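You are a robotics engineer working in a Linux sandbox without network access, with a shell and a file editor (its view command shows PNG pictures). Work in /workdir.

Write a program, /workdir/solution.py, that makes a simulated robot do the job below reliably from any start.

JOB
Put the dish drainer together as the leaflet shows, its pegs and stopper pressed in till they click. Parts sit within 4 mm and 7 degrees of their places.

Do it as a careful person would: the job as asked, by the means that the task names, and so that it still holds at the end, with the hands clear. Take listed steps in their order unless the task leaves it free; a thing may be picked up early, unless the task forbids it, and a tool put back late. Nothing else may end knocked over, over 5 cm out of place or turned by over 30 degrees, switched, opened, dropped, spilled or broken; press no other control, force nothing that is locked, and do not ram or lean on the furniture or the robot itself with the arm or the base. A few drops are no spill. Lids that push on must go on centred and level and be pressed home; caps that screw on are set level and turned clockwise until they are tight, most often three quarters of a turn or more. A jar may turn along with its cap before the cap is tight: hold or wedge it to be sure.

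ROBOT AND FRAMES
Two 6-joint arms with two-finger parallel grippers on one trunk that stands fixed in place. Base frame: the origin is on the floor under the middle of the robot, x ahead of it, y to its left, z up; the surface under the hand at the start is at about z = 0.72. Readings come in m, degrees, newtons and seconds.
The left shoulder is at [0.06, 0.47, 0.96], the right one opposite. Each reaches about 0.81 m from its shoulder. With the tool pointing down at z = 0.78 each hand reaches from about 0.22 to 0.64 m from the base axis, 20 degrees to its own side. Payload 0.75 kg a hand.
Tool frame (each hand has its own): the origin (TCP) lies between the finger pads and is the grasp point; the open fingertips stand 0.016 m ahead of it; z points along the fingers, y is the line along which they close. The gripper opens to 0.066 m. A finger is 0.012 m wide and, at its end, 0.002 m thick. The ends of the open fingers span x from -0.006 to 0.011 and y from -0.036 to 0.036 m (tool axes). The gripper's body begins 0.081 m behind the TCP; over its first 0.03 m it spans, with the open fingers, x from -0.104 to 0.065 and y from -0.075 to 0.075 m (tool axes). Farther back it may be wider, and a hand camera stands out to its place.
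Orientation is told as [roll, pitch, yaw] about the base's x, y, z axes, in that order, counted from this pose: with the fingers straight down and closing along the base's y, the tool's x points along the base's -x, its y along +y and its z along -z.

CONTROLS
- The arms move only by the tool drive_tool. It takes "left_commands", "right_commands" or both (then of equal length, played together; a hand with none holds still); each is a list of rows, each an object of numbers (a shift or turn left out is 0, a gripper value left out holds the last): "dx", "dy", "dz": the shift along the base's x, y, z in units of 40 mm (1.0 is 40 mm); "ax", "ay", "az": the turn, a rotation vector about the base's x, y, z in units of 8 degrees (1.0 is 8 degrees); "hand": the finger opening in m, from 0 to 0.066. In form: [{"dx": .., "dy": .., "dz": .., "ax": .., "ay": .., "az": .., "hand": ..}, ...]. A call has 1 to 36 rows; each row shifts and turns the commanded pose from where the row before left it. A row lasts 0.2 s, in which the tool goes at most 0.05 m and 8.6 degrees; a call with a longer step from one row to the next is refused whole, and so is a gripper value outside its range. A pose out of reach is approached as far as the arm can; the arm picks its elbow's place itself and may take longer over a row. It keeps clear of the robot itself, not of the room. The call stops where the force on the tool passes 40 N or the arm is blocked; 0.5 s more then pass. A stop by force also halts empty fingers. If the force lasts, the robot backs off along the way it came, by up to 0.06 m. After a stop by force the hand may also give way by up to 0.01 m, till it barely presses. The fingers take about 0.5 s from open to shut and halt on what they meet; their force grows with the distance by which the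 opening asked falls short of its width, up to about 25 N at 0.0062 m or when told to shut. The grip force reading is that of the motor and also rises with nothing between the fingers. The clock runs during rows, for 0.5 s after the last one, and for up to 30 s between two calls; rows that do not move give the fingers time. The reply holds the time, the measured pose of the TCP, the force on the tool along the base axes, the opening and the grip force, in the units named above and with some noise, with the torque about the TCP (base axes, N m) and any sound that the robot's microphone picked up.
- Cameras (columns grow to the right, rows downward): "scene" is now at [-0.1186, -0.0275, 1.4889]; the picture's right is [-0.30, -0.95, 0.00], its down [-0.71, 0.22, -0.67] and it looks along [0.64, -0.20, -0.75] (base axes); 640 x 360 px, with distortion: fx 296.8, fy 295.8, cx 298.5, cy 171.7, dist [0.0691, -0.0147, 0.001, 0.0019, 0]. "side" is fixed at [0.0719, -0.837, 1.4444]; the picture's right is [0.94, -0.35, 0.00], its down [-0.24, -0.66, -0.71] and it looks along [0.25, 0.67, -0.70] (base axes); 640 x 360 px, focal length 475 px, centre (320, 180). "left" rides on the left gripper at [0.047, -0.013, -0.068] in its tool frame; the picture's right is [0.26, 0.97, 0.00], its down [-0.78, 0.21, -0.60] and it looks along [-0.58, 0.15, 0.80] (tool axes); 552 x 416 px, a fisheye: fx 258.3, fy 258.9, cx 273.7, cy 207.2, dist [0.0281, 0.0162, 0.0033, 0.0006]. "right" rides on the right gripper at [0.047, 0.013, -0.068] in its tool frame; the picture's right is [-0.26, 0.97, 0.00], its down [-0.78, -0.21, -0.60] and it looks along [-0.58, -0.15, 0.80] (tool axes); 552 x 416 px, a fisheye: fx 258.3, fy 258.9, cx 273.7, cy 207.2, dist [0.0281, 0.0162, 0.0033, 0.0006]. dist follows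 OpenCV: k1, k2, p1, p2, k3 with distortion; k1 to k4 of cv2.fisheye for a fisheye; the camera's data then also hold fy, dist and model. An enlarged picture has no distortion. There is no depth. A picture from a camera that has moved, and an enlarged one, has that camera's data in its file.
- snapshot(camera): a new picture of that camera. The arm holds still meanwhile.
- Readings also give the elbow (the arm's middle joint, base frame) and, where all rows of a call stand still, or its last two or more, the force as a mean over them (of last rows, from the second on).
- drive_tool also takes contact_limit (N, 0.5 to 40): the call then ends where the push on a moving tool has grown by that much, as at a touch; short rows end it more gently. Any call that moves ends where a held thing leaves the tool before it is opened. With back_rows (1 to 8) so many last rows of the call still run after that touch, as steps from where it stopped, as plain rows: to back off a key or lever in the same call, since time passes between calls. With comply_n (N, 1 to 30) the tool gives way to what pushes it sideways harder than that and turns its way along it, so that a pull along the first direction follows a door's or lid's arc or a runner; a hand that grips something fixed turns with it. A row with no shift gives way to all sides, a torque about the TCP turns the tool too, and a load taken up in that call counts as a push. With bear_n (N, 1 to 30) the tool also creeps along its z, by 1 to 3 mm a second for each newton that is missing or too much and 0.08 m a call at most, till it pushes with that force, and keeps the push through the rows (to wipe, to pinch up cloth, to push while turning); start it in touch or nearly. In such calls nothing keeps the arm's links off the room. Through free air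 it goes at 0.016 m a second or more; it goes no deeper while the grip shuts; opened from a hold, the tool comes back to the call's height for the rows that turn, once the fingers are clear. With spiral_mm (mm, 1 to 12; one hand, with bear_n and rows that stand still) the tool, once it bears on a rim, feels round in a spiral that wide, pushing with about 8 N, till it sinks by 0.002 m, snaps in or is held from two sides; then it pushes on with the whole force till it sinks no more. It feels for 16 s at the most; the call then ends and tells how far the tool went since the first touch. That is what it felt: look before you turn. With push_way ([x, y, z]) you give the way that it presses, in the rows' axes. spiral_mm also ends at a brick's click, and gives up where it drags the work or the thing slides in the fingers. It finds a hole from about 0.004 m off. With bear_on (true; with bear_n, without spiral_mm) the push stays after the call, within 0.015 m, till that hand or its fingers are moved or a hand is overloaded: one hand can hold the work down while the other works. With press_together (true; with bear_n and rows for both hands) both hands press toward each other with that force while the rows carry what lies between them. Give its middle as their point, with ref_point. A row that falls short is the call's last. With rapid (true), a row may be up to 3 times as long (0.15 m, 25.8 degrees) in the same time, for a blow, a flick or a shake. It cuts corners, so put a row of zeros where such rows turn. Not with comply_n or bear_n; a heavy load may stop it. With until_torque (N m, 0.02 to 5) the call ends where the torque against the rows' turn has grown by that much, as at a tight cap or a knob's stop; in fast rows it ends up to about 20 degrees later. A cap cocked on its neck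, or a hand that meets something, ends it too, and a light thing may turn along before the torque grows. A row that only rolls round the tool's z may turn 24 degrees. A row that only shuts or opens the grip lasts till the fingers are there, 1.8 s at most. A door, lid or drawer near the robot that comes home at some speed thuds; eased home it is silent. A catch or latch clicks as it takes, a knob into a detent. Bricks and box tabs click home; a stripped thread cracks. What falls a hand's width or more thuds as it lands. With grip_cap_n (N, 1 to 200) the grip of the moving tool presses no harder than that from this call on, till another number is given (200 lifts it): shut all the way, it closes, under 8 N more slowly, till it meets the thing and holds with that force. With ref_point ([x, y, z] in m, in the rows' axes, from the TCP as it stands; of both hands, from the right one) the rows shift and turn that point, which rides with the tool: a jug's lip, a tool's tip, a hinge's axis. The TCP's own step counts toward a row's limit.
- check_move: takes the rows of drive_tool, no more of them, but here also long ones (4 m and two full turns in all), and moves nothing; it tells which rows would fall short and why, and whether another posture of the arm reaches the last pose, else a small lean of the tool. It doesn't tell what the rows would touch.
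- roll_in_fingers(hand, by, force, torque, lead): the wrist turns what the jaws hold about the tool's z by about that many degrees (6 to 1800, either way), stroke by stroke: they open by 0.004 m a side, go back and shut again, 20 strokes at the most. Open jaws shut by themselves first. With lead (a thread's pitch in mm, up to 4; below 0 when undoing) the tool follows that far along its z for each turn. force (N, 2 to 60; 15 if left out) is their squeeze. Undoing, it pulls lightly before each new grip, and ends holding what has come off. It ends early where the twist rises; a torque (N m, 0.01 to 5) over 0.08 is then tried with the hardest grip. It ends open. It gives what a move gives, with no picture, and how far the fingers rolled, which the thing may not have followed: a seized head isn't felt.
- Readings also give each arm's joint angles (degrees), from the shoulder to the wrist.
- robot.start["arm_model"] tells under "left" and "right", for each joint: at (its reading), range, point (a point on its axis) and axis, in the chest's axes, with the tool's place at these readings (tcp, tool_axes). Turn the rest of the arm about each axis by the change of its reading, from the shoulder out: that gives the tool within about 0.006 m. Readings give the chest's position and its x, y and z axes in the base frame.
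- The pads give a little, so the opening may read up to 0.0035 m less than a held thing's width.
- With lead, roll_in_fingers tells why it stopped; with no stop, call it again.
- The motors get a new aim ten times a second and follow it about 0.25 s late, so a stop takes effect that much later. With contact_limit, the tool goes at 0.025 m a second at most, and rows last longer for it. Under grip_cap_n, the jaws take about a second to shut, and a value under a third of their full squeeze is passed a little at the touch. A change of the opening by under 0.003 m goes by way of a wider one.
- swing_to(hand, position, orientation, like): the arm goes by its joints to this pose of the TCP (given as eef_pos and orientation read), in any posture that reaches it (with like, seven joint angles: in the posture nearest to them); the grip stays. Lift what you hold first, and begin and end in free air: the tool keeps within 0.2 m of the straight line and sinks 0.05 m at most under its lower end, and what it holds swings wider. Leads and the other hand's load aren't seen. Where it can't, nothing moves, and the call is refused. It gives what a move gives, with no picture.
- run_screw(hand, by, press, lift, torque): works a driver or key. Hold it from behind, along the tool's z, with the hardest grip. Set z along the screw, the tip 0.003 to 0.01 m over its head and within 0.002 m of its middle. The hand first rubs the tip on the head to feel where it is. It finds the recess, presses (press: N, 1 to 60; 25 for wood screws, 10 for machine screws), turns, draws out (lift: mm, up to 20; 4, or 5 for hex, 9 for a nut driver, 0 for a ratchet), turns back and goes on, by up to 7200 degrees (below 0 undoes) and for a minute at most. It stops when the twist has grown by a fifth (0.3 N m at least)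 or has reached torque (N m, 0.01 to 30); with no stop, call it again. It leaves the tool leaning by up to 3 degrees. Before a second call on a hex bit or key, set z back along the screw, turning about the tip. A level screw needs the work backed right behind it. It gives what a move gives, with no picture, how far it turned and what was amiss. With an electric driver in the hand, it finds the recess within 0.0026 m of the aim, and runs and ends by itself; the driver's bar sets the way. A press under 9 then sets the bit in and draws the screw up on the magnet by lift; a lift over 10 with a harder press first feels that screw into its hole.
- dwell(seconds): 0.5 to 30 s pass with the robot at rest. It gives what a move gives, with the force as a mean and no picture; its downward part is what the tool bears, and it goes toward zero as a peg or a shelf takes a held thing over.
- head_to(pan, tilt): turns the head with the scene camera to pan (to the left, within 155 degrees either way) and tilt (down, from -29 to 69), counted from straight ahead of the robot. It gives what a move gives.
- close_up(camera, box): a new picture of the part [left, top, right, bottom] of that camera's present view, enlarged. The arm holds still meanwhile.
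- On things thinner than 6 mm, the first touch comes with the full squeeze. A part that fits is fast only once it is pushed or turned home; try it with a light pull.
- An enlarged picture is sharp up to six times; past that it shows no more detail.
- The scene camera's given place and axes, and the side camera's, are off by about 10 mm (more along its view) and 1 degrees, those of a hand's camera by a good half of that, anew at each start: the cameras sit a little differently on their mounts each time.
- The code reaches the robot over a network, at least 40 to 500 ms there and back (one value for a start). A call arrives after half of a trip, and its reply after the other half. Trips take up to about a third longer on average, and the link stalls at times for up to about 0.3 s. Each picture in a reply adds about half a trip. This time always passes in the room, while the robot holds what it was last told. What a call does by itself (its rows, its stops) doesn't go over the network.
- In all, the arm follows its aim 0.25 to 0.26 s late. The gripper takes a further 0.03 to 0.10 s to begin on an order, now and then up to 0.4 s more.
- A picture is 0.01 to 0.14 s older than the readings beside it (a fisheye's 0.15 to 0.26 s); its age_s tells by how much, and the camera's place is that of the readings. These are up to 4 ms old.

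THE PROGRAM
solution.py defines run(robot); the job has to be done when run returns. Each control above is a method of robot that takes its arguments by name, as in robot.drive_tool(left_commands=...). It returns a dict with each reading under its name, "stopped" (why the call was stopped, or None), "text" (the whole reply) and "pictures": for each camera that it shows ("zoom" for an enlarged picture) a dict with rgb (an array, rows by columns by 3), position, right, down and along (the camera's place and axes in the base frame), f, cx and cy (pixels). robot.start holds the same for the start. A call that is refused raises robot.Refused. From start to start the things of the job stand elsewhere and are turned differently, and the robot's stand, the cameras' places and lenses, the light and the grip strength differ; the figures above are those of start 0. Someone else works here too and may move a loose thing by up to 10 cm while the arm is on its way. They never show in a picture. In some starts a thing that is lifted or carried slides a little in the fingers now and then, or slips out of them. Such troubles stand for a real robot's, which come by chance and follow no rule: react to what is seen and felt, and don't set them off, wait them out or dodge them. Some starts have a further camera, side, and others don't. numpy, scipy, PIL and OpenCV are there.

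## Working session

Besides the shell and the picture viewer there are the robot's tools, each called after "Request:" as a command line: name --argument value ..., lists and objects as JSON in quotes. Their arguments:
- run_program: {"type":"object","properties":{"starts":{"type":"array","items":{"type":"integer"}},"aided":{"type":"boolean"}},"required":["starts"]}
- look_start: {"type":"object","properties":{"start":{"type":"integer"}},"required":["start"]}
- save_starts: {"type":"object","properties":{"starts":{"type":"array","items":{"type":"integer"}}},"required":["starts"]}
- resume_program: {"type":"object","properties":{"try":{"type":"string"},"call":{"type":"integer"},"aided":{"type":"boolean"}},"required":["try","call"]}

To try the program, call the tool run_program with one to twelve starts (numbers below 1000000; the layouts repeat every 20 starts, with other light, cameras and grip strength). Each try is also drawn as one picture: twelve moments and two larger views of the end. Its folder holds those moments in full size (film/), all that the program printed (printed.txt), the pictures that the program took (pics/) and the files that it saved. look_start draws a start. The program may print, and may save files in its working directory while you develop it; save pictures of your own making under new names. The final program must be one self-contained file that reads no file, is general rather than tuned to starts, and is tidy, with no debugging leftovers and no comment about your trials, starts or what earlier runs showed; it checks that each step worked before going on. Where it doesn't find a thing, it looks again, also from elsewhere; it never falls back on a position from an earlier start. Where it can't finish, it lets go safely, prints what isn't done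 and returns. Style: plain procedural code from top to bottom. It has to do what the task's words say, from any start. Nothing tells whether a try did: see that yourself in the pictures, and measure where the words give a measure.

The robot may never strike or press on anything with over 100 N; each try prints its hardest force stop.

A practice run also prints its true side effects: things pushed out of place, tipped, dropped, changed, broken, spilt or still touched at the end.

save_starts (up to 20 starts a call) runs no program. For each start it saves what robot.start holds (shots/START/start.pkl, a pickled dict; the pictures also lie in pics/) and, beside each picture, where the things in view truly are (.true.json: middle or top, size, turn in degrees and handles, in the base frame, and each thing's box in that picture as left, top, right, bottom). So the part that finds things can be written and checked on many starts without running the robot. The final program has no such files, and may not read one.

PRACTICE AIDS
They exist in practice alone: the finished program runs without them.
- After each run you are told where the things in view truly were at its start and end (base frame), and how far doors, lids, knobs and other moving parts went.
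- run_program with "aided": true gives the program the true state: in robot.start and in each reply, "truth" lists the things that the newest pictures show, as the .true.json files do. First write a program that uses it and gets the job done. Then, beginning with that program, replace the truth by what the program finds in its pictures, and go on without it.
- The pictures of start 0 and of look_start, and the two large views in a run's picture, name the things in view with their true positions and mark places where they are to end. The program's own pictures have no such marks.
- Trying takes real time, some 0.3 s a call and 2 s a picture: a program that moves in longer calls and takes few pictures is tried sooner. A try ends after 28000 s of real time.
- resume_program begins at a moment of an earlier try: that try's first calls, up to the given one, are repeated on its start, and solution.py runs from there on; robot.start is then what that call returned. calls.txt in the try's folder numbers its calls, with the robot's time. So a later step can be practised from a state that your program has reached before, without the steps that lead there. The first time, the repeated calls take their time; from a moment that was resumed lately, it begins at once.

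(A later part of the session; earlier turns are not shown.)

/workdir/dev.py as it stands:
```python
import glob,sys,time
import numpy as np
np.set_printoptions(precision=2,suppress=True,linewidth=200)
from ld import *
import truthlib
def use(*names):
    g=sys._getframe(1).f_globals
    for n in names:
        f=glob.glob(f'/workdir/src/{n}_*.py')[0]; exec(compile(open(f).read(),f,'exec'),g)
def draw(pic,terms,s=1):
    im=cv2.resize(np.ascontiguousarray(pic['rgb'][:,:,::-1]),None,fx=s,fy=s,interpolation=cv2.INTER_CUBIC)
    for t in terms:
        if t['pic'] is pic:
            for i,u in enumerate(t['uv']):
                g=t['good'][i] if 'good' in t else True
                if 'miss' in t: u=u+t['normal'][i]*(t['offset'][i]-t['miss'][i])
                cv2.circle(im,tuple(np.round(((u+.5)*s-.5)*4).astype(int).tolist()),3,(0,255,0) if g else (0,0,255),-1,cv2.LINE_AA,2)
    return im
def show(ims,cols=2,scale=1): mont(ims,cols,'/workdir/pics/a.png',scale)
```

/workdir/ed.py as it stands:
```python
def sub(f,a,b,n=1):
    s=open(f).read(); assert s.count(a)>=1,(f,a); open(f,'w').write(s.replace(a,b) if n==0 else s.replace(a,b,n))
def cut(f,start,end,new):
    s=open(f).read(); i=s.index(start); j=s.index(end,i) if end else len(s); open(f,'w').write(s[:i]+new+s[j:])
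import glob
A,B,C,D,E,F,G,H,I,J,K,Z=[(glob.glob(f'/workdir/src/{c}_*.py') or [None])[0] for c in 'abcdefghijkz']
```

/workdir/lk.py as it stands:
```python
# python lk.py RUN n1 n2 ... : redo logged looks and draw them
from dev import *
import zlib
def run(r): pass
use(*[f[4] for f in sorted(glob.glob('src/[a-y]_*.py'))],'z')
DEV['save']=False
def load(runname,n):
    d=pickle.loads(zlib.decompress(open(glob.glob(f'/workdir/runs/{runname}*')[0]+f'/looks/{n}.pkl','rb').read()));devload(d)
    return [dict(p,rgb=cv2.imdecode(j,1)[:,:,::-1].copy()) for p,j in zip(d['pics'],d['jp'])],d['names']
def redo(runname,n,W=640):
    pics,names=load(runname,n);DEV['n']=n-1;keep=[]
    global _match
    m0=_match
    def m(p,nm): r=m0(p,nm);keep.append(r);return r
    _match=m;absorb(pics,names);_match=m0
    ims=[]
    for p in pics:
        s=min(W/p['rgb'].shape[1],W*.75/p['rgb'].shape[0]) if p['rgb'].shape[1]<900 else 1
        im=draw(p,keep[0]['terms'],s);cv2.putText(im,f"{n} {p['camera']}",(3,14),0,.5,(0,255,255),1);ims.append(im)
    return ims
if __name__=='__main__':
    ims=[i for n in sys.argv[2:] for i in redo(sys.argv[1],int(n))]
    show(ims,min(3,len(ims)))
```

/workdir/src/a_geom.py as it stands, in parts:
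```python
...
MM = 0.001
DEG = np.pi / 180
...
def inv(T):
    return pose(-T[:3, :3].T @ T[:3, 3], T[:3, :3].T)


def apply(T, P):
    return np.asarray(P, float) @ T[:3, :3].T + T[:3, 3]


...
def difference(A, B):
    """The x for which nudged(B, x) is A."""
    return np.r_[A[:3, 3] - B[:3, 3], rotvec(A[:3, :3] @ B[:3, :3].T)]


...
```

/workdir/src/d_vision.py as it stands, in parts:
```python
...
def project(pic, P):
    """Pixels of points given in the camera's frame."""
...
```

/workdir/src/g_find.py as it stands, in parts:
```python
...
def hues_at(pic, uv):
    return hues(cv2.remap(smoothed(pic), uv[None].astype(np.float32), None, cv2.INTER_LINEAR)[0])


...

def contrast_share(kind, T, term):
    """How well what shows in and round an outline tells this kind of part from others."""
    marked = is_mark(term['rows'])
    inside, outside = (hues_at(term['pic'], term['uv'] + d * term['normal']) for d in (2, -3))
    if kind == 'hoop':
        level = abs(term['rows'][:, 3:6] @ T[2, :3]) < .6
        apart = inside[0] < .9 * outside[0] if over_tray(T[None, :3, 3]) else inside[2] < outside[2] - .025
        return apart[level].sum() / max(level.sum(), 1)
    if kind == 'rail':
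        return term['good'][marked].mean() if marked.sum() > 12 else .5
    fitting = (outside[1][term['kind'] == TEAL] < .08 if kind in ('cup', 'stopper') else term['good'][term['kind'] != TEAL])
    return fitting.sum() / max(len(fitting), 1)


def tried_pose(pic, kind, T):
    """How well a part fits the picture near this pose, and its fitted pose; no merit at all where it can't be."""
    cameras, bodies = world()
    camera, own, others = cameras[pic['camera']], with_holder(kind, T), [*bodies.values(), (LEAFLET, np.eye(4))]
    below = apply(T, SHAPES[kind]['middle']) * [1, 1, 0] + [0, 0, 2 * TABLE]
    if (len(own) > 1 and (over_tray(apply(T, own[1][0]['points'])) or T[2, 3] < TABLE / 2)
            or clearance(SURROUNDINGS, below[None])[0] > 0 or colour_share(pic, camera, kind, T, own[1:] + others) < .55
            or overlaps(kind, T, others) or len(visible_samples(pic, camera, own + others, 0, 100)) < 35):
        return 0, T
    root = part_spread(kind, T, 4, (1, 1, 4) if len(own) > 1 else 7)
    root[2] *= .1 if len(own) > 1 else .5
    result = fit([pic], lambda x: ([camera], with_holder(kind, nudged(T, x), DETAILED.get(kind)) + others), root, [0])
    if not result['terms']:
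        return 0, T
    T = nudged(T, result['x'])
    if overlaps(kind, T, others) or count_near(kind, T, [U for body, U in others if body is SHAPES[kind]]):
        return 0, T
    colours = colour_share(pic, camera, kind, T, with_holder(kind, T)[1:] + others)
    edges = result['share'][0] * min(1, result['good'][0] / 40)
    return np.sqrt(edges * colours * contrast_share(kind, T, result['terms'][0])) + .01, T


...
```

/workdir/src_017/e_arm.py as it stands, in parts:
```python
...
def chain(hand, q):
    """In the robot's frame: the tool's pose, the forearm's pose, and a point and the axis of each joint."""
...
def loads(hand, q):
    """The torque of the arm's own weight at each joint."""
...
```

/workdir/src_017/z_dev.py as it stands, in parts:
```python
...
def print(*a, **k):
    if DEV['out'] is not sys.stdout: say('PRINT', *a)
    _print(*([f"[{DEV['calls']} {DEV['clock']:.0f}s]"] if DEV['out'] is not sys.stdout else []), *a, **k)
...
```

```bash
cd /workdir; python - <<'E'
from ed import *
sub(G,"""    if kind == 'rail':
        return term""","""    if kind == 'divider' and T[2, 2] > .95:
        feet = [apply(inv(camera) @ T, np.linspace([x, -20, 8], [x, 20, 8], 9) * MM) for x in (-10, 10)]
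        darkest = np.min([hues_at(term['pic'], project(term['pic'], foot))[0] for foot in feet], 0)
        return term['good'].mean() * (1 + (darkest < .7 * np.median(inside[0])).mean()) / 2
    if kind == 'rail':
        return term""")
sub(G,"def contrast_share(kind, T, term):","def contrast_share(camera, kind, T, term):")
sub(G,"contrast_share(kind, T, result","contrast_share(camera, kind, T, result")
E
OMP_NUM_THREADS=1 python fd.py 017_start200 016_start114 016_start110| grep -v tray= & OMP_NUM_THREADS=1 python fd.py 017_start201 016_start119 016_start107| grep -v tray=; wait;  cut -c1-250 runs/017_start201/out.txt | sed -n '238,275p'
```

```text
017_start201 None [-11.  -3. -12.]  stopper 1[-1.  1.  2.] tilt 1 6+39s
     peg 90/0 divider 81/58 cup 85/49 hoop 79/45 rail 100/0 stopper 89/0
016_start119 None [-5.  6. 10.]  stopper 1[ 2. -0.  0.] tilt 2 1+39s
     peg 72/37 divider 89/0 cup 87/0 hoop 84/56 rail 100/0 stopper 90/67
016_start107 None [-4.  5.  1.]  stopper 1[ 1. -0. -1.] tilt 113 2+36s
     peg 92/0 divider 90/0 cup 85/51 hoop 79/59 rail 98/0 stopper 89/0
017_start200 None [14.  0. -7.]  stopper 1[ 1. -1.  0.] tilt 6 6+40s
     peg 93/0 divider 68/58 cup 88/0 hoop 82/62 rail 97/80 stopper 90/0
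016_start114 None [-0.  2. -0.]  stopper 1[ 1. -0. -1.] tilt 0 2+46s
     peg 89/0 divider 79/68 cup 93/84 hoop 80/61 rail 98/0 stopper 88/0
016_start110 None [-7.  9.  2.]  stopper 1[ 1. -0. -2.] tilt 123 1+43s
     peg 97/0 divider 87/0 cup 88/0 hoop 81/59 rail 95/0 stopper 86/33
[312 723s] PICK left hoop 3 cost 0.2 [ 0.  0. 95.] z [-0.23  0.   -0.97] at [-45.79 282.03  -2.59] axis [ 0.06 -0.    1.  ]
[315 734s] L89 l:hoop2=82/131 l:hoop6=76/149 l:hoop3=23/123 s:hoop2=75/200 s:hoop6=82/154 s:hoop3=59/229 odd 4.8 l0.3mm/0.25 hoop 2:HIDDEN hoop 6:HIDDEN hoop 3:AMISS 1.5s
[315 734s] L90 l:hoop2=83/124 l:hoop6=74/154 l:hoop3=42/126 s:hoop2=160/200 s:hoop6=70/163 s:hoop3=72/225 odd 5.5 l0.0mm/0.00 hoop 2:HIDDEN hoop 6:HIDDEN hoop 3:AMISS 1.4s
[315 734s] L91 l:hoop2=78/123 l:hoop6=77/152 l:hoop3=38/128 s:hoop2=155/200 s:hoop6=82/163 s:hoop3=71/225 odd 5.6 l0.0mm/0.00 hoop 2:HIDDEN hoop 6:HIDDEN hoop 3:AMISS 1.8s
[315 734s] L92 l:hoop2=72/105 l:hoop6=82/150 l:hoop3=79/175 s:hoop2=29/74 s:hoop6=85/160 s:hoop3=166/227 odd 5.4 l1.5mm/0.65  1.7s
[317 744s] L93 l:hoop3=56/118 odd 3.7 l0.5mm/0.17 hoop 3:AMISS 0.2s
[317 744s] L94 l:hoop3=75/136 odd 1.0 l0.9mm/0.20  0.2s
[318 750s] peck [-1.21  0.22  0.23]
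[319 750s] L95 l:hoop3=75/152 odd 3.0 l0.4mm/0.13 hoop 3:AMISS 0.2s
[319 750s] L96 l:hoop3=91/121 odd 3.1 l2.0mm/0.48  0.2s
[320 755s] peck [-0.07  0.55  0.94]
[321 755s] L97 l:hoop3=77/99 odd 2.1 l1.7mm/0.22  0.2s
[322 759s] peck [ 0.21 -0.37  0.54]
[323 759s] L98 l:hoop3=83/98 odd 1.0 l0.5mm/0.08  0.1s
[324 762s] fingers left 0 -> 3.6
[326 769s] L99 l:hoop3=55/58 odd 0.2 l1.5mm/0.35  0.1s
[326 769s] held 
[326 769s] ===== ('hoop', 2)
[326 769s] INSERT left hoop 3 z [ 0.03 -0.17 -0.98] q [-44.  51.  53.  -6.  71. -39.]
[330 778s] L100 l:tray=197/326 l:rail1=204/260 l:rail2=145/162 l:hoop3=54/59 s:tray=238/350 s:rail1=225/232 s:rail2=199/217 s:hoop3=117/156 r:tray=127/239 r:rail1=174/181 r:rail2=186/197 r:hoop3=151/182 odd 1.7 l2.6mm/0.41 r0.3mm/0.02  1.0s
[330 778s] held [ 5.1  0.9 37.   5.   1.4 41.5] tilt [-2.6  0.7]
[331 784s] peck [-1.6  1.5 27.7 -1.6  1.  27.2] tilt [0.3 0.1]
[334 784s] L101 l:tray=194/317 l:rail1=245/281 l:rail2=106/117 l:hoop3=54/59 s:tray=232/350 s:rail1=216/224 s:rail2=190/208 s:hoop3=136/165 r:tray=125/234 r:rail1=165/180 r:rail2=184/197 r:hoop3=158/189 odd 1.3 l0.5mm/0.12 r0.1mm/0.01  1.0s
[334 784s] held [-1.8  1.7 28.  -1.8  1.4 27.4] tilt [0.4 0.2]
[335 792s] peck [-1.3 -3.2 23.6 -1.3 -3.3 23.6] tilt [0.  0.6]
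[336 796s] peck [-0.9 -3.1 23.4 -0.9 -3.2 23.6] tilt [-0.1  0.6]
[339 796s] L102 l:tray=188/317 l:rail1=240/278 l:rail2=103/119 l:hoop3=16/59 s:tray=225/350 s:rail1=217/224 s:rail2=193/209 s:hoop3=58/160 r:tray=113/229 r:rail1=155/172 r:rail2=172/189 r:hoop3=75/198 odd 2.9 l0.0mm/0.00 r0.0mm/0.00 tray:HIDDEN rail 
[339 796s] L103 l:tray=188/317 l:rail1=243/278 l:rail2=102/119 l:hoop3=60/64 s:tray=225/350 s:rail1=224/230 s:rail2=200/216 s:hoop3=108/131 r:tray=114/229 r:rail1=161/175 r:rail2=183/196 r:hoop3=155/196 odd 1.7 l0.1mm/0.07 r0.1mm/0.01  1.7s
[339 796s] held [ 0.   7.9 24.1  0.   7.6 24.5] tilt [-0.2 -5.7]
[340 809s] peck [ 1.5 -4.2 23.6  1.5 -4.2 24. ] tilt [-0.2  1. ]
[341 814s] peck [-0.5 -1.3 22.9 -0.5 -1.6 22.8] tilt [0.1 0.5]
[344 814s] L104 l:tray=179/311 l:rail1=263/292 l:rail2=78/97 l:hoop3=26/55 s:tray=232/350 s:rail1=219/226 s:rail2=191/209 s:hoop3=64/162 r:tray=106/229 r:rail1=165/171 r:rail2=173/189 r:hoop3=90/201 odd 2.1 l0.0mm/0.03 r0.0mm/0.00 tray:HIDDEN rail 1:
[344 814s] L105 l:tray=176/311 l:rail1=258/292 l:rail2=76/99 l:hoop3=111/124 s:tray=232/350 s:rail1=224/230 s:rail2=198/214 s:hoop3=124/156 r:tray=107/229 r:rail1=170/174 r:rail2=184/196 r:hoop3=168/205 odd 2.3 l0.5mm/0.17 r0.1mm/0.01  4.5s
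[344 814s] held [-0.1 13.7 24.  -0.1 13.8 24.1] tilt [-0.1 -8.8]
[345 829s] peck [-0.1 -4.1 24.3 -0.1 -4.  24. ] tilt [0.2 1. ]
[346 834s] peck [-0.2 -3.4 23.6 -0.2 -3.4 23.9] tilt [-0.1  0.9]
[349 834s] L106 l:tray=169/307 l:rail1=266/290 l:rail2=50/70 l:hoop3=46/127 s:tray=239/350 s:rail1=218/225 s:rail2=196/210 s:hoop3=49/163 r:tray=115/231 r:rail1=163/171 r:rail2=166/187 r:hoop3=81/200 odd 2.0 l0.2mm/0.04 r0.0mm/0.00 tray:HIDDEN rail 1
[349 834s] L107 l:tray=169/307 l:rail1=263/287 l:rail2=50/70 l:hoop3=112/129 s:tray=239/350 s:rail1=224/230 s:rail2=201/216 s:hoop3=110/132 r:tray=117/231 r:rail1=169/174 r:rail2=182/199 r:hoop3=168/201 odd 1.7 l0.5mm/0.20 r0.1mm/0.00  1.6s
```

```bash
cd /workdir; cat > t.py <<'E'
from lk import *
for r in ('017_start201','017_start200'):
  L=pickle.loads(zlib.decompress(open(f'/workdir/runs/{r}/log.pkl','rb').read()));n=0;k=0
  for a,b,c in L:
    if a not in('look','follow'): n+=1
    if a=='follow':
        q0,path,q,l=c
        if len(path)>5 and np.allclose(path[2],path[3]) and k<42:
            k+=1
            m=q-path[-1];d=difference(chain(b,q)[0],chain(b,path[-1])[0])
            print(n,b[0],len(path),''.join('+' if v>0 else '-' for v in path[-1]-path[-2]),(m/DEG).round(2),(d[:3]/MM).round(1),'total',((path[-1]-path[3])/DEG).round(1))
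E
python t.py | cut -c1-150
```

```text
70 r 10 -++--+ [ 0.07 -0.3   0.08 -0.    0.15 -0.07] [-0.3  0.2  1.2] total [-0.4  3.8  0.6 -0.4 -4.4  0.4]
80 r 9 ++++-- [-0.04  0.12  0.13 -0.08 -0.17 -0.05] [ 0.  -0.8 -1.7] total [ 0.3  0.8  0.4  0.3 -0.9 -0.4]
84 r 12 ++++-- [ 0.01 -0.01 -0.21  0.04  0.27  0.07] [0.  0.4 1.1] total [ 0.3  1.1  0.4  0.3 -1.3 -0.4]
104 l 10 ++++-- [-0.11  0.02  0.12 -0.05  0.18 -0.19] [-1.7  0.6 -0.6] total [ 0.3  2.7  0.4  0.4 -2.9 -0.3]
114 l 9 +++--+ [ 0.11  0.06 -0.1  -0.1   0.31  0.09] [ 0.   1.  -0.1] total [ 0.3  0.8  0.4 -0.4 -0.9  0.3]
118 l 12 +++--+ [ 0.03 -0.1   0.3   0.06 -0.07  0.04] [-0.4  1.2 -0.5] total [ 0.3  1.1  0.4 -0.4 -1.2  0.3]
140 l 10 -+-+-- [ 0.03  0.16 -0.25 -0.04  0.38 -0.05] [-0.3  0.2 -0.7] total [-0.6  3.6 -3.6  0.4 -0.3 -0.7]
151 l 9 ++---+ [ 0.    0.08 -0.2  -0.05 -0.03 -0.01] [ 0.8 -0.6  0.3] total [ 0.3  0.8  0.4 -0.4 -0.7  0.6]
155 l 12 ++---+ [-0.14 -0.23 -0.27 -0.29  0.38 -0.32] [-0.6 -2.7  4.2] total [ 0.3  1.2 -0.4 -0.5 -0.9  0.8]
156 l 12 ++---+ [-0.33 -0.07 -0.35 -0.2   0.1  -0.12] [-0.9 -4.1  2.8] total [ 0.3  1.2 -0.4 -0.5 -0.9  0.8]
160 l 12 ++---+ [-0.12 -0.26  0.11 -0.18 -0.09  0.06] [-0.4 -1.6  2.4] total [ 0.3  1.2 -0.4 -0.5 -0.9  0.8]
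161 l 12 ++---+ [-0.05  0.2  -0.41 -0.45  0.4  -0.03] [-0.6 -2.   0.7] total [ 0.3  1.2 -0.4 -0.5 -0.9  0.8]
165 l 12 ++---+ [-0.06  0.01 -0.18 -0.42  0.19  0.02] [-0.6 -1.8  1.3] total [ 0.3  1.2 -0.4 -0.4 -1.   0.7]
169 l 12 ++---+ [-0.08 -0.04 -0.18 -0.33  0.2  -0.1 ] [-0.6 -1.8  1.7] total [ 0.3  1.1 -0.4 -0.4 -1.   0.7]
173 l 12 ++---+ [ 0.08 -0.32  0.43 -0.37 -0.1   0.07] [-0.5  0.3  1.5] total [ 0.3  1.1  0.4 -0.4 -1.   0.6]
177 l 12 ++---+ [-0.03 -0.2   0.4  -0.49 -0.46  0.12] [-0.5 -1.2  0.6] total [ 0.3  1.1  0.4 -0.4 -1.   0.6]
181 l 12 +++--+ [ 0.06 -0.3   0.34 -0.33 -0.06  0.12] [-0.5  0.   1.6] total [ 0.3  1.1  0.3 -0.4 -1.1  0.5]
185 l 12 +++--+ [-0.06 -0.01 -0.18 -0.16  0.14 -0.08] [-0.3 -1.3  1.2] total [ 0.3  1.1  0.3 -0.4 -1.1  0.5]
189 l 12 +++--+ [-0.09 -0.02 -0.14 -0.31  0.04  0.09] [-0.6 -1.9  1.2] total [ 0.3  1.1  0.3 -0.4 -1.1  0.4]
193 l 12 +++--+ [-0.07 -0.04 -0.23 -0.27  0.15  0.08] [-0.3 -1.8  1.8] total [ 0.3  1.   0.3 -0.4 -1.1  0.4]
204 l 9 +++--+ [ 0.03  0.15  0.38  0.   -0.38  0.22] [-0.6  1.  -3.5] total [ 0.3  0.7  0.3 -0.4 -0.9  0.4]
208 l 12 +++--+ [-0.1  -0.11  0.02 -0.37 -0.24  0.04] [-0.4 -2.3  1.3] total [ 0.3  1.   0.3 -0.4 -1.1  0.4]
209 l 12 +++--+ [-0.08  0.01 -0.24 -0.27  0.08 -0.07] [-0.2 -1.9  1.3] total [ 0.3  1.   0.3 -0.4 -1.1  0.4]
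213 l 12 +++--+ [ 0.03 -0.23  0.16 -0.46 -0.13  0.06] [-0.2 -1.2  1.9] total [ 0.3  1.   0.3 -0.4 -1.2  0.4]
214 l 12 +++--+ [-0.09 -0.09 -0.02 -0.37 -0.12  0.05] [-0.5 -2.1  1.3] total [ 0.3  1.   0.3 -0.4 -1.2  0.4]
218 l 12 +++--+ [ 0.   -0.15 -0.13 -0.48  0.15 -0.09] [-0.4 -1.6  2.5] total [ 0.3  1.   0.3 -0.4 -1.2  0.4]
219 l 12 +++--+ [ 0.03 -0.05 -0.03 -0.49 -0.05  0.  ] [-0.3 -1.3  1. ] total [ 0.3  1.   0.3 -0.4 -1.2  0.4]
223 l 12 +++--+ [ 0.17  0.08 -0.02 -0.41  0.19  0.03] [-0.3  0.7 -0.6] total [ 0.3  1.   0.3 -0.4 -1.2  0.4]
244 l 9 -++--+ [ 0.04 -0.12  0.01 -0.18 -0.37  0.03] [ 1.4 -0.7  0.4] total [-0.7  0.9  2.6 -0.5 -3.5  0.4]
246 l 9 -++--+ [ 0.04  0.03  0.12 -0.14 -0.23 -0.06] [-0.  -0.2 -0.7] total [-0.7  0.9  2.6 -0.5 -3.5  0.4]
257 l 9 +++--+ [ 0.07  0.27  0.   -0.3   0.18  0.38] [-0.9  0.6 -3.1] total [ 0.3  0.4  0.8 -0.3 -1.2  0.3]
261 l 12 +++--+ [-0.06  0.21 -0.18 -0.05  0.22  0.18] [-0.8 -0.3 -1.4] total [ 0.3  0.6  1.  -0.3 -1.6  0.3]
283 l 9 -++--+ [-0.1   0.15 -0.14  0.19  0.21 -0.14] [-0.4 -0.1 -0.6] total [-0.6  1.3  1.9 -0.4 -3.2  0.4]
292 l 9 -+++-- [ 0.07 -0.03  0.58 -0.42 -0.08  0.31] [-1.8  1.1 -3. ] total [-0.3  0.3  1.   0.4 -1.3 -0.3]
296 l 12 -+++-- [ 0.1  -0.09  0.39 -0.29 -0.1   0.12] [-0.7  0.9 -1.3] total [-0.3  0.5  1.3  0.4 -1.7 -0.3]
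318 l 10 -++--+ [-0.19  0.22 -0.35  0.12  0.26 -0.07] [ 0.1 -1.2 -0.2] total [-0.4  0.6  2.9 -0.3 -3.5  0.4]
320 l 10 -++--+ [-0.05  0.28 -0.27  0.13  0.18  0.03] [ 0.3 -0.1 -1. ] total [-0.4  0.7  2.8 -0.3 -3.5  0.4]
322 l 9 -++--+ [ 0.01 -0.01  0.12 -0.01 -0.03 -0.03] [-0.5  0.2 -0.4] total [-0.4  0.7  2.8 -0.4 -3.4  0.4]
331 l 9 -++--+ [ 0.14 -0.31  0.72 -0.34 -0.17  0.49] [-1.   1.4 -0.6] total [-0.3  0.3  1.  -0.3 -1.3  0.3]
335 l 12 -++--+ [-0.08 -0.45  0.06 -0.46 -0.02  0.02] [-1.2 -2.2  4.5] total [-0.3  0.4  1.3 -0.3 -1.7  0.3]
336 l 12 -++--+ [-0.09 -0.55  0.26 -0.39 -0.23  0.  ] [-1.1 -2.1  4.4] total [-0.3  0.4  1.3 -0.3 -1.7  0.3]
340 l 12 -++--+ [ 0.08 -0.28 -0.22 -0.64 -0.27  0.28] [ 1.1 -2.6  4.7] total [-0.3  0.6  1.  -0.4 -1.6  0.4]
86 r 10 -++--+ [ 0.12 -0.04 -0.05 -0.39  0.04  0.6 ] [ 0.5 -0.2  0.3] total [-0.3  3.8  0.4 -0.6 -4.2  0.6]
97 r 9 +++--+ [-0.01 -0.1   0.08  0.15  0.05 -0.22] [-0.6 -0.1  0.4] total [ 0.3  1.   0.4 -0.4 -1.1  0.4]
101 r 12 +++--+ [ 0.01 -0.16  0.05  0.14  0.12 -0.23] [-0.5  0.2  1. ] total [ 0.3  1.4  0.4 -0.4 -1.5  0.4]
120 l 9 -+---+ [-0.04  0.03  0.21 -0.11 -0.05  0.27] [-1.2  1.1 -0.9] total [-0.5  3.5 -0.4 -1.4 -3.1  1.2]
122 l 10 -+---+ [ 0.2  -0.01 -0.06  0.04  0.4  -0.1 ] [0.4 1.2 0.1] total [-0.5  3.5 -0.4 -1.4 -3.1  1.2]
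132 l 9 +++--+ [ 0.02  0.12 -0.    0.08 -0.14 -0.24] [ 0.5  0.2 -1.2] total [ 0.4  0.7  0.3 -0.3 -0.9  0.3]
136 l 12 +++--+ [ 0.05 -0.27 -0.09  0.02  0.2   0.09] [ 0.8 -0.3  3.1] total [ 0.4  1.   0.3 -0.3 -1.2  0.3]
137 l 12 +++--+ [-0.   -0.01 -0.15  0.01  0.22 -0.02] [ 0.  -0.1  0.8] total [ 0.4  1.   0.3 -0.3 -1.2  0.3]
```

```bash
cd /workdir && ls && wc -l src/*.py && cat src/k_run.py src/z_dev.py
```

```text
an1.py
an2.py
an3.py
an4.py
an5.py
an6.py
an7.py
an8.py
ba2.py
ba_base.py
ba_f.py
ba_fing.py
ba_p.py
cr.py
cr2.py
dev.py
dg.py
e1.py
e2.py
e3.py
e4.py
e5.py
ed.py
exp1.py
exp2.py
exp3.py
exp4.py
explib.py
explib2.py
fd.py
fda.sh
kin.py
ld.py
lk.py
mont.py
mos.py
o1.txt
o2.txt
pics
pl.py
runs
sba.py
shots
simstart.py
solution.py
src
src_017
src_old
start0
sv.py
t.py
truthlib.py
vis0.py
viscore.py
worlds
    85 src/a_geom.py
   138 src/b_shape.py
   109 src/c_models.py
   255 src/d_vision.py
   156 src/e_arm.py
   228 src/f_belief.py
   256 src/g_find.py
   288 src/h_plan.py
   137 src/i_choose.py
   259 src/j_act.py
   190 src/k_run.py
    96 src/z_dev.py
  2197 total


# ---------------------------------------------------------------- the job

def calibrate(hand):
    """Learns where this hand's camera and fingers truly are, from views of the fingers and the tray."""
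    s = SIDE[hand]
    for x, y, yaw, tilt, opening in ((-.12, .17, 0, 0, 66), (-.1, .12, 40, 20, 40), (-.05, .12, -50, 25, 18)):
        R = about(2, -50 * s * DEG) @ about(1, -tilt * DEG) @ about(2, yaw * s * DEG) @ DOWN
        travel(hand, pose([x, y * s, .17], R), opening * MM)
        pic = take_picture(hand)
        absorb([pic], [hand + ' finger 1', hand + ' finger -1'])
        seen = absorb([pic], ['tray'])['tray'] == 'seen'
    park(hand)
    ARMS[hand]['calibrated'] = seen


def survey():
    """Looks over the table from the head, with the arms out of the way, for whatever is missing."""
    first = not PARTS['tray']['known']
    for hand in HANDS:
        if first:
            swing(hand, solve_joints(hand, pose([.33, .6 * SIDE[hand], 1.05], DOWN)))
        else:
            park(hand)
    if first:
        STATE['robot'].head_to(pan=-3 + RNG.uniform(-2, 2), tilt=52)
    pic = survey_picture()
    if first:
        find_tray(pic)
    if not PARTS['tray']['known']:
        raise Trouble('the tray is not to be seen')
    find_parts(pic, table_spots(), not first)
    STATE['surveyed'] = True


def look_closer(kind, spot):
    """Searches round a spot with a hand's camera, and tells whether one could be brought there."""
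    for hand in sorted(HANDS, key=lambda h: np.linalg.norm(apply(VALUES['robot'], shoulder(h)) - spot)):
        if watch(hand, box(spot + EZ * .02, (.04, .04, .03)), tool_pose(OTHER[hand])):
            find_kind(take_picture(hand, box(spot + EZ * .04, (.16, .16, .1))), kind, RESTS[kind], [spot])
            return True
    return False


def inspect(name):
    """Checks from near by a part that the head's camera did not make out clearly."""
    kind, T = kind_of(name), place(name)
    PARTS[name]['known'] = False
    unknown = missing(kind)
    if not look_closer(kind, apply(T, SHAPES[kind]['middle']) * [1, 1, 0]):
        PARTS[name]['known'] = True
    if missing(kind) == unknown:
        REFUTED.append((SHAPES[kind], T))
        forget(name)
    for n in unknown:
        PARTS[n]['sure'] = True


def take_stock(kind):
    """Makes sure of where the loose parts are, and above all one of this kind."""
    for name in loose_parts(*KIT):
        if kind_of(name) not in HOLDERS and not see(name, ['scene']):
            forget(name)
    for _ in range(3):
        if not STATE['surveyed']:
            survey()
        for name in loose_parts(*KIT):
            if not PARTS[name]['sure']:
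                inspect(name)
    for spot in sorted(table_spots(), key=np.linalg.norm)[:30]:
        if not loose_parts(kind):
            look_closer(kind, spot)


def advance(seat):
    """Takes the next step towards filling a seat."""
    hand = next((hand for hand in HANDS if ARMS[hand]['holds']), None)
    if hand is None:
        take_stock(seat[0])
        return pick_up(*choose_pickup(seat))
    name = ARMS[hand]['holds']
    if seat[0] in ROUND and STATE['snapped']:
        return leave_in_seat(hand, name, seat, [hand, 'scene'])
    grip = dict(ARMS[hand]['grip'], T=inv(VALUES[name]), cost=0)
    goal = seat_station(hand, [grip], name, seat)
    cost, k = best_pose(goal, 0)
    if ARMS[hand]['unsure']:
        relay = best_relay(hand, [(0, grip)], name, seat, False)
    else:
        relay = choose_relay(hand, [(0, grip)], name, seat) if cost > RELAY_COST + 3 else dict(cost=np.inf)
    if relay['cost'] < cost or ARMS[hand]['unsure'] and relay['cost'] < np.inf:
        return hand_over(hand, relay) if relay['in_air'] else put_down(hand, relay['pose'])
    if cost == np.inf:
        raise Trouble(f'the {hand} hand cannot bring the {name} to its seat')
    insert(hand, name, seat, goal['poses'][k])


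def recover():
    """After a trouble: notes what the hands still hold, and takes them out of tight places."""
    for hand in HANDS:
        arm = ARMS[hand]
        if not arm['aim_known']:
            swing(hand, arm['q'])
        if arm['holds'] and not is_holding(hand):
            forget(arm['holds'])
            arm['holds'] = None
    for hand in sorted(HANDS, key=lambda h: bool(ARMS[h]['holds'])):
        arm, name = ARMS[hand], ARMS[hand]['holds']
        tight = gap_between(moving_bodies(hand, arm['q'], arm['opening']), obstacles(hand, name)) < 10 * MM
        if not name and arm['grip'] and (tight or not STATE['surveyed']):
            set_fingers(hand, max(arm['opening'], arm['grip']['opening']))
            glide(hand, backed(tool_pose(hand), BACK * .7), 5 * MM)
        elif name and tight and not (kind_of(name) in ROUND and STATE['snapped']):
            glide(hand, raised(tool_pose(hand), lift_height(name)), 3 * MM)
    for hand in HANDS:
        if not ARMS[hand]['holds'] and PARTS['tray']['known']:
            park(hand)
    for hand in HANDS:
        if ARMS[hand]['holds'] and ARMS[hand]['unsure']:
            ARMS[hand]['unsure'] = not see(ARMS[hand]['holds'], [hand, 'scene'])


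def check_assembly():
    """With the hands clear, looks once more at every part; tells whether all sit well."""
    for hand in HANDS:
        park(hand)
    for seat in SEATS[::-1]:
        name = part_in(seat)
        if seat[0] in ('hoop', 'cup', 'divider'):
            doubt_part(name, .5, 1)
            if not see(name, ['scene'], ['tray']):
                forget(name)
            elif not sits_well(name, seat):
                believe(name, place(name), part_spread(seat[0], place(name), 2, 3))
                PARTS[name]['seat'] = None
    return all(part_in(seat) for seat in SEATS)


def attempt(step, *arguments):
    """Does a step, and tells whether it went without trouble."""
    try:
        step(*arguments)
        return True
    except (Trouble, STATE['robot'].Refused) as trouble:
        print('Trouble:', trouble)
        return False


def get_ready():
    if not PARTS['tray']['known']:
        survey()
    for hand in HANDS:
        if not ARMS[hand]['calibrated']:
            calibrate(hand)
        if not ARMS[hand]['calibrated']:
            raise Trouble(f"the {hand} hand's camera does not make out the tray")


def clear_hand(hand):
    """Puts down what the hand holds and takes it out of the way."""
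    name = ARMS[hand]['holds']
    if name:
        grip = dict(ARMS[hand]['grip'], T=inv(VALUES[name]), cost=0)
        relay = best_relay(hand, [(0, grip)], name, next(seat for seat in SEATS if not part_in(seat)), False)
        if relay['cost'] < np.inf:
            put_down(hand, relay['pose'])
    park(hand)


def run(robot):
    STATE.update(robot=robot, surveyed=False, snapped=False)
    PARTS.update({name: dict(kind=name.split()[0], known=False, sure=False, seat=None)
                  for name in ['tray'] + [f'{kind} {i + 1}' for kind, count in KIT.items() for i in range(count)]})
    start_beliefs(robot.start)
    ready = any(attempt(get_ready) or not attempt(recover) and False for _ in range(4))
    steps = dict.fromkeys([*SEATS, None], 0)
    while ready:
        seat = next((seat for seat in SEATS if not part_in(seat)), None)
        steps[seat] += 1
        if steps[seat] > (20 if seat else 3):
            break
        if not (attempt(advance, seat) if seat else attempt(check_assembly)):
            any(attempt(recover) for _ in range(3))
        elif seat is None and all(part_in(seat) for seat in SEATS):
            print('The dish drainer is put together.')
            return
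    for hand in HANDS if ready else []:
        any(attempt(clear_hand, hand) or not attempt(recover) and False for _ in range(2))
    print('Not done:', ', '.join(f'{kind} {i + 1}' for kind, i in SEATS if not part_in((kind, i))) or 'the last check')


# ---- development hooks
import pickle, time, os, sys, zlib
np.set_printoptions(precision=2, suppress=True, linewidth=220)
DEV = dict(n=0, pics=0, calls=0, log=[], t0=time.process_time(), clock=0)
class Spy:
    def __init__(s, r): s.r = r; s.start = r.start; s.Refused = r.Refused
    def __getattr__(s, n):
        def f(**kw):
            r = getattr(s.r, n)(**kw); DEV['calls'] += 1
            if 'clock' in r: DEV['clock'] = r['clock']
            if 'truth' in r: DEV['truth'] = list({(t['name'], tuple(np.round(t['centre'], 2))): t for t in (DEV.get('truth', []) if n == 'close_up' else []) + r['truth']}.values())
            if r.get('heard') or r.get('stopped'): say(n, 'HEARD', r.get('heard'), 'STOPPED', r.get('stopped'))
            for p in r.get('pictures', {}).values(): DEV['pics'] += 1; p['no'] = DEV['pics']
            DEV['log'].append((n, kw, {k: v for k, v in r.items() if k != 'pictures'}))
            return r
        return f
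def say(*a): print(f"[{DEV['calls']} {DEV['clock']:.0f}s]", *a, flush=True)
def devstate():
    return dict(V=dict(VALUES), S=dict(SLOTS), P=PARTS, F=[([k for k in HOLDERS if HOLDERS[k] is s][0], T) for s, T in FIXTURES], A=ARMS,
                ST={k: v for k, v in STATE.items() if k not in ('robot', 'survey', 'first survey')})
def devload(d):
    for a, b in ((VALUES, d['V']), (SLOTS, d['S']), (PARTS, d['P']), (ARMS, d['A'])): a.clear(); a.update(b)
    STATE.update(d['ST']); FIXTURES[:] = [(HOLDERS[k], T) for k, T in d['F']]
def meta(p): return {k: v for k, v in p.items() if k not in ('rgb', 'smooth') and not isinstance(k, tuple)}
def keep_look(n, pics, names):
    if DEV.get('save', True):
        os.makedirs('looks', exist_ok=True)
        jp = [cv2.imencode('.jpg', np.ascontiguousarray(p['rgb'][:, :, ::-1]), [1, 96, cv2.IMWRITE_JPEG_SAMPLING_FACTOR, cv2.IMWRITE_JPEG_SAMPLING_FACTOR_444])[1] for p in pics]
        open(f"looks/{n}.pkl", 'wb').write(zlib.compress(pickle.dumps(dict(devstate(), pics=[meta(p) for p in pics], jp=jp, names=names, truth=DEV.get('truth'))), 1))
_survey_picture = survey_picture
def survey_picture():
    p = _survey_picture(); DEV['s'] = DEV.get('s', 0) + 1; keep_look(f"s{DEV['s']}", [p], []); say('survey', DEV['s']); return p
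_absorb, _match, _follow = absorb, match, follow
def match(pics, names):
    r = _match(pics, names); DEV['res'].append((names, r)); return r
def absorb(pics, names, *a, **k):
    DEV['n'] += 1; DEV['res'] = []; t0 = time.process_time()
    if pics[0]['rgb'].shape[1] < 900: keep_look(DEV['n'], pics, names)
    before = {h: tool_pose(h) for h in HANDS}
    out = _absorb(pics, names, *a, **k)
    n, r = DEV['res'][0]
    s = ' '.join(f"{pics[t['view']]['camera'][0]}:{n[t['thing']].replace(' ','')}={t['good'].sum()}/{len(t['good'])}" for t in r['terms'])
    d = ' '.join(f"{h[0]}{np.linalg.norm(x[:3]) / MM:.1f}mm/{np.linalg.norm(x[3:]) / DEG:.2f}" for h in HANDS for x in [difference(tool_pose(h), before[h])] if any(p['camera'] == h for p in pics))
    say(f"L{DEV['n']}", s, f"odd {r['odd']:.1f}", d, ' '.join(f'{k}:{v.upper()}' for k, v in out.items() if v != 'seen'), f'{time.process_time() - t0:.1f}s')
    DEV['log'].append(('look', DEV['n'], {h: (ARMS[h]['q'], joint_errors(h, ARMS[h]['q'], VALUES), tool_pose(h)) for h in HANDS}))
    DEV['res'] = []
    return out
def follow(hand, path, *a, **k):
    q0 = ARMS[hand]['q']; l = ARMS[hand]['learnt'].copy(); out = _follow(hand, path, *a, **k)
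    DEV['log'].append(('follow', hand, (q0, np.array(path), ARMS[hand]['q'], l)))
    return out
def wrap(fn, before=None, after=None):
    f = globals()[fn]
    def g(*a, **k):
        if before: say(*before(*a, **k))
        out = f(*a, **k)
        if after: say(*after(out, *a, **k))
        return out
    globals()[fn] = g
def fitline():
    h = next((h for h in HANDS if ARMS[h]['holds']), None); seat = DEV.get('seat')
    if not h or not seat: return ''
    n = ARMS[h]['holds']; m = misfit(n, seat) / MM
    return f"{m.round(1).ravel()} tilt {(place(n)[:2, 2] / DEG).round(1)}" if abs(m[:, :2]).max() < 30 else ''
def last_force(h): return next(r for n, _, r in DEV['log'][::-1] if n == 'drive_tool')[h + '_contact_force']
def _adv(seat): DEV['seat'] = seat; return '=====', seat
wrap('advance', _adv)
wrap('choose_pickup', None, lambda o, seat: ('PICK', o[0], o[1], 'cost %.1f' % STATE['cost'], o[2]['point'] / MM, 'z', (place(o[1]) @ o[3] @ o[2]['T'])[:3, 2], 'at', place(o[1])[:3, 3] / MM, 'axis', place(o[1])[:3, 2]))
wrap('set_fingers', None, lambda o, h, w: ('fingers', h, round(w / MM), '->', round(ARMS[h]['opening'] / MM, 1)))
wrap('peck', None, lambda o, h, goal, *a, **k: ('peck', fitline() or (inv(goal) @ tool_pose(h))[:3, 3] / MM))
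wrap('push', None, lambda o, h, goal, f: ('push', f, fitline(), last_force(h)))
wrap('see_held', None, lambda o, *a, **k: ('held', fitline()))
wrap('hand_over', lambda h, r: ('HANDOVER', h, round(r['cost'], 1), r['grip']['point'] / MM))
wrap('put_down', lambda h, T: ('PUTDOWN', h, T[:3, 3] / MM, T[:3, 2]))
wrap('insert', lambda h, n, seat, G: ('INSERT', h, n, 'z', (G @ inv(VALUES[n]))[:3, 2], 'q', (joints_for(h, G @ inv(VALUES[n])) / DEG).round(0)))
wrap('inspect', lambda n: ('INSPECT', n, place(n)[:3, 3] / MM, place(n)[:3, 2]), lambda o, n: ('inspected', PARTS[n]['known'], place(n)[:3, 3] / MM, place(n)[:3, 2]))
wrap('survey', None, lambda o: ('surveyed; missing', [n for n, p in PARTS.items() if not p['known']], 'unsure', [n for n, p in PARTS.items() if not p['sure']]))
wrap('leave_in_seat', None, lambda o, h, n, seat, c: ('SEATED', n, (misfit(n, seat) / MM).round(1).ravel(), 'tilt', (place(n)[:2, 2] / DEG).round(1), 'tray', (VALUES['tray'][:2, 3] / MM).round(1), round(rotvec(VALUES['tray'][:3, :3])[2] / DEG, 1)))
wrap('recover', lambda: ('RECOVER',))
wrap('check_assembly', lambda: ('CHECK',))
_say = say; LINES = []
def say(*a):
    LINES.append(f"[{DEV['calls']} {DEV['clock']:.0f}s] " + ' '.join(str(x) for x in a)); DEV['out'].write(LINES[-1] + '\n'); DEV['out'].flush()
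DEV['out'] = sys.stdout
_print = print
def print(*a, **k):
    if DEV['out'] is not sys.stdout: say('PRINT', *a)
    _print(*([f"[{DEV['calls']} {DEV['clock']:.0f}s]"] if DEV['out'] is not sys.stdout else []), *a, **k)
_run = run
def run(robot):
    DEV['out'] = open('out.txt', 'w')
    try: _run(Spy(robot))
    finally:
        open('log.pkl', 'wb').write(zlib.compress(pickle.dumps([(n, a, {k: v for k, v in b.items() if k != 'text'} if isinstance(b, dict) else b) for n, a, b in DEV['log']]))); print('cpu', round(time.process_time() - DEV['t0']))
```

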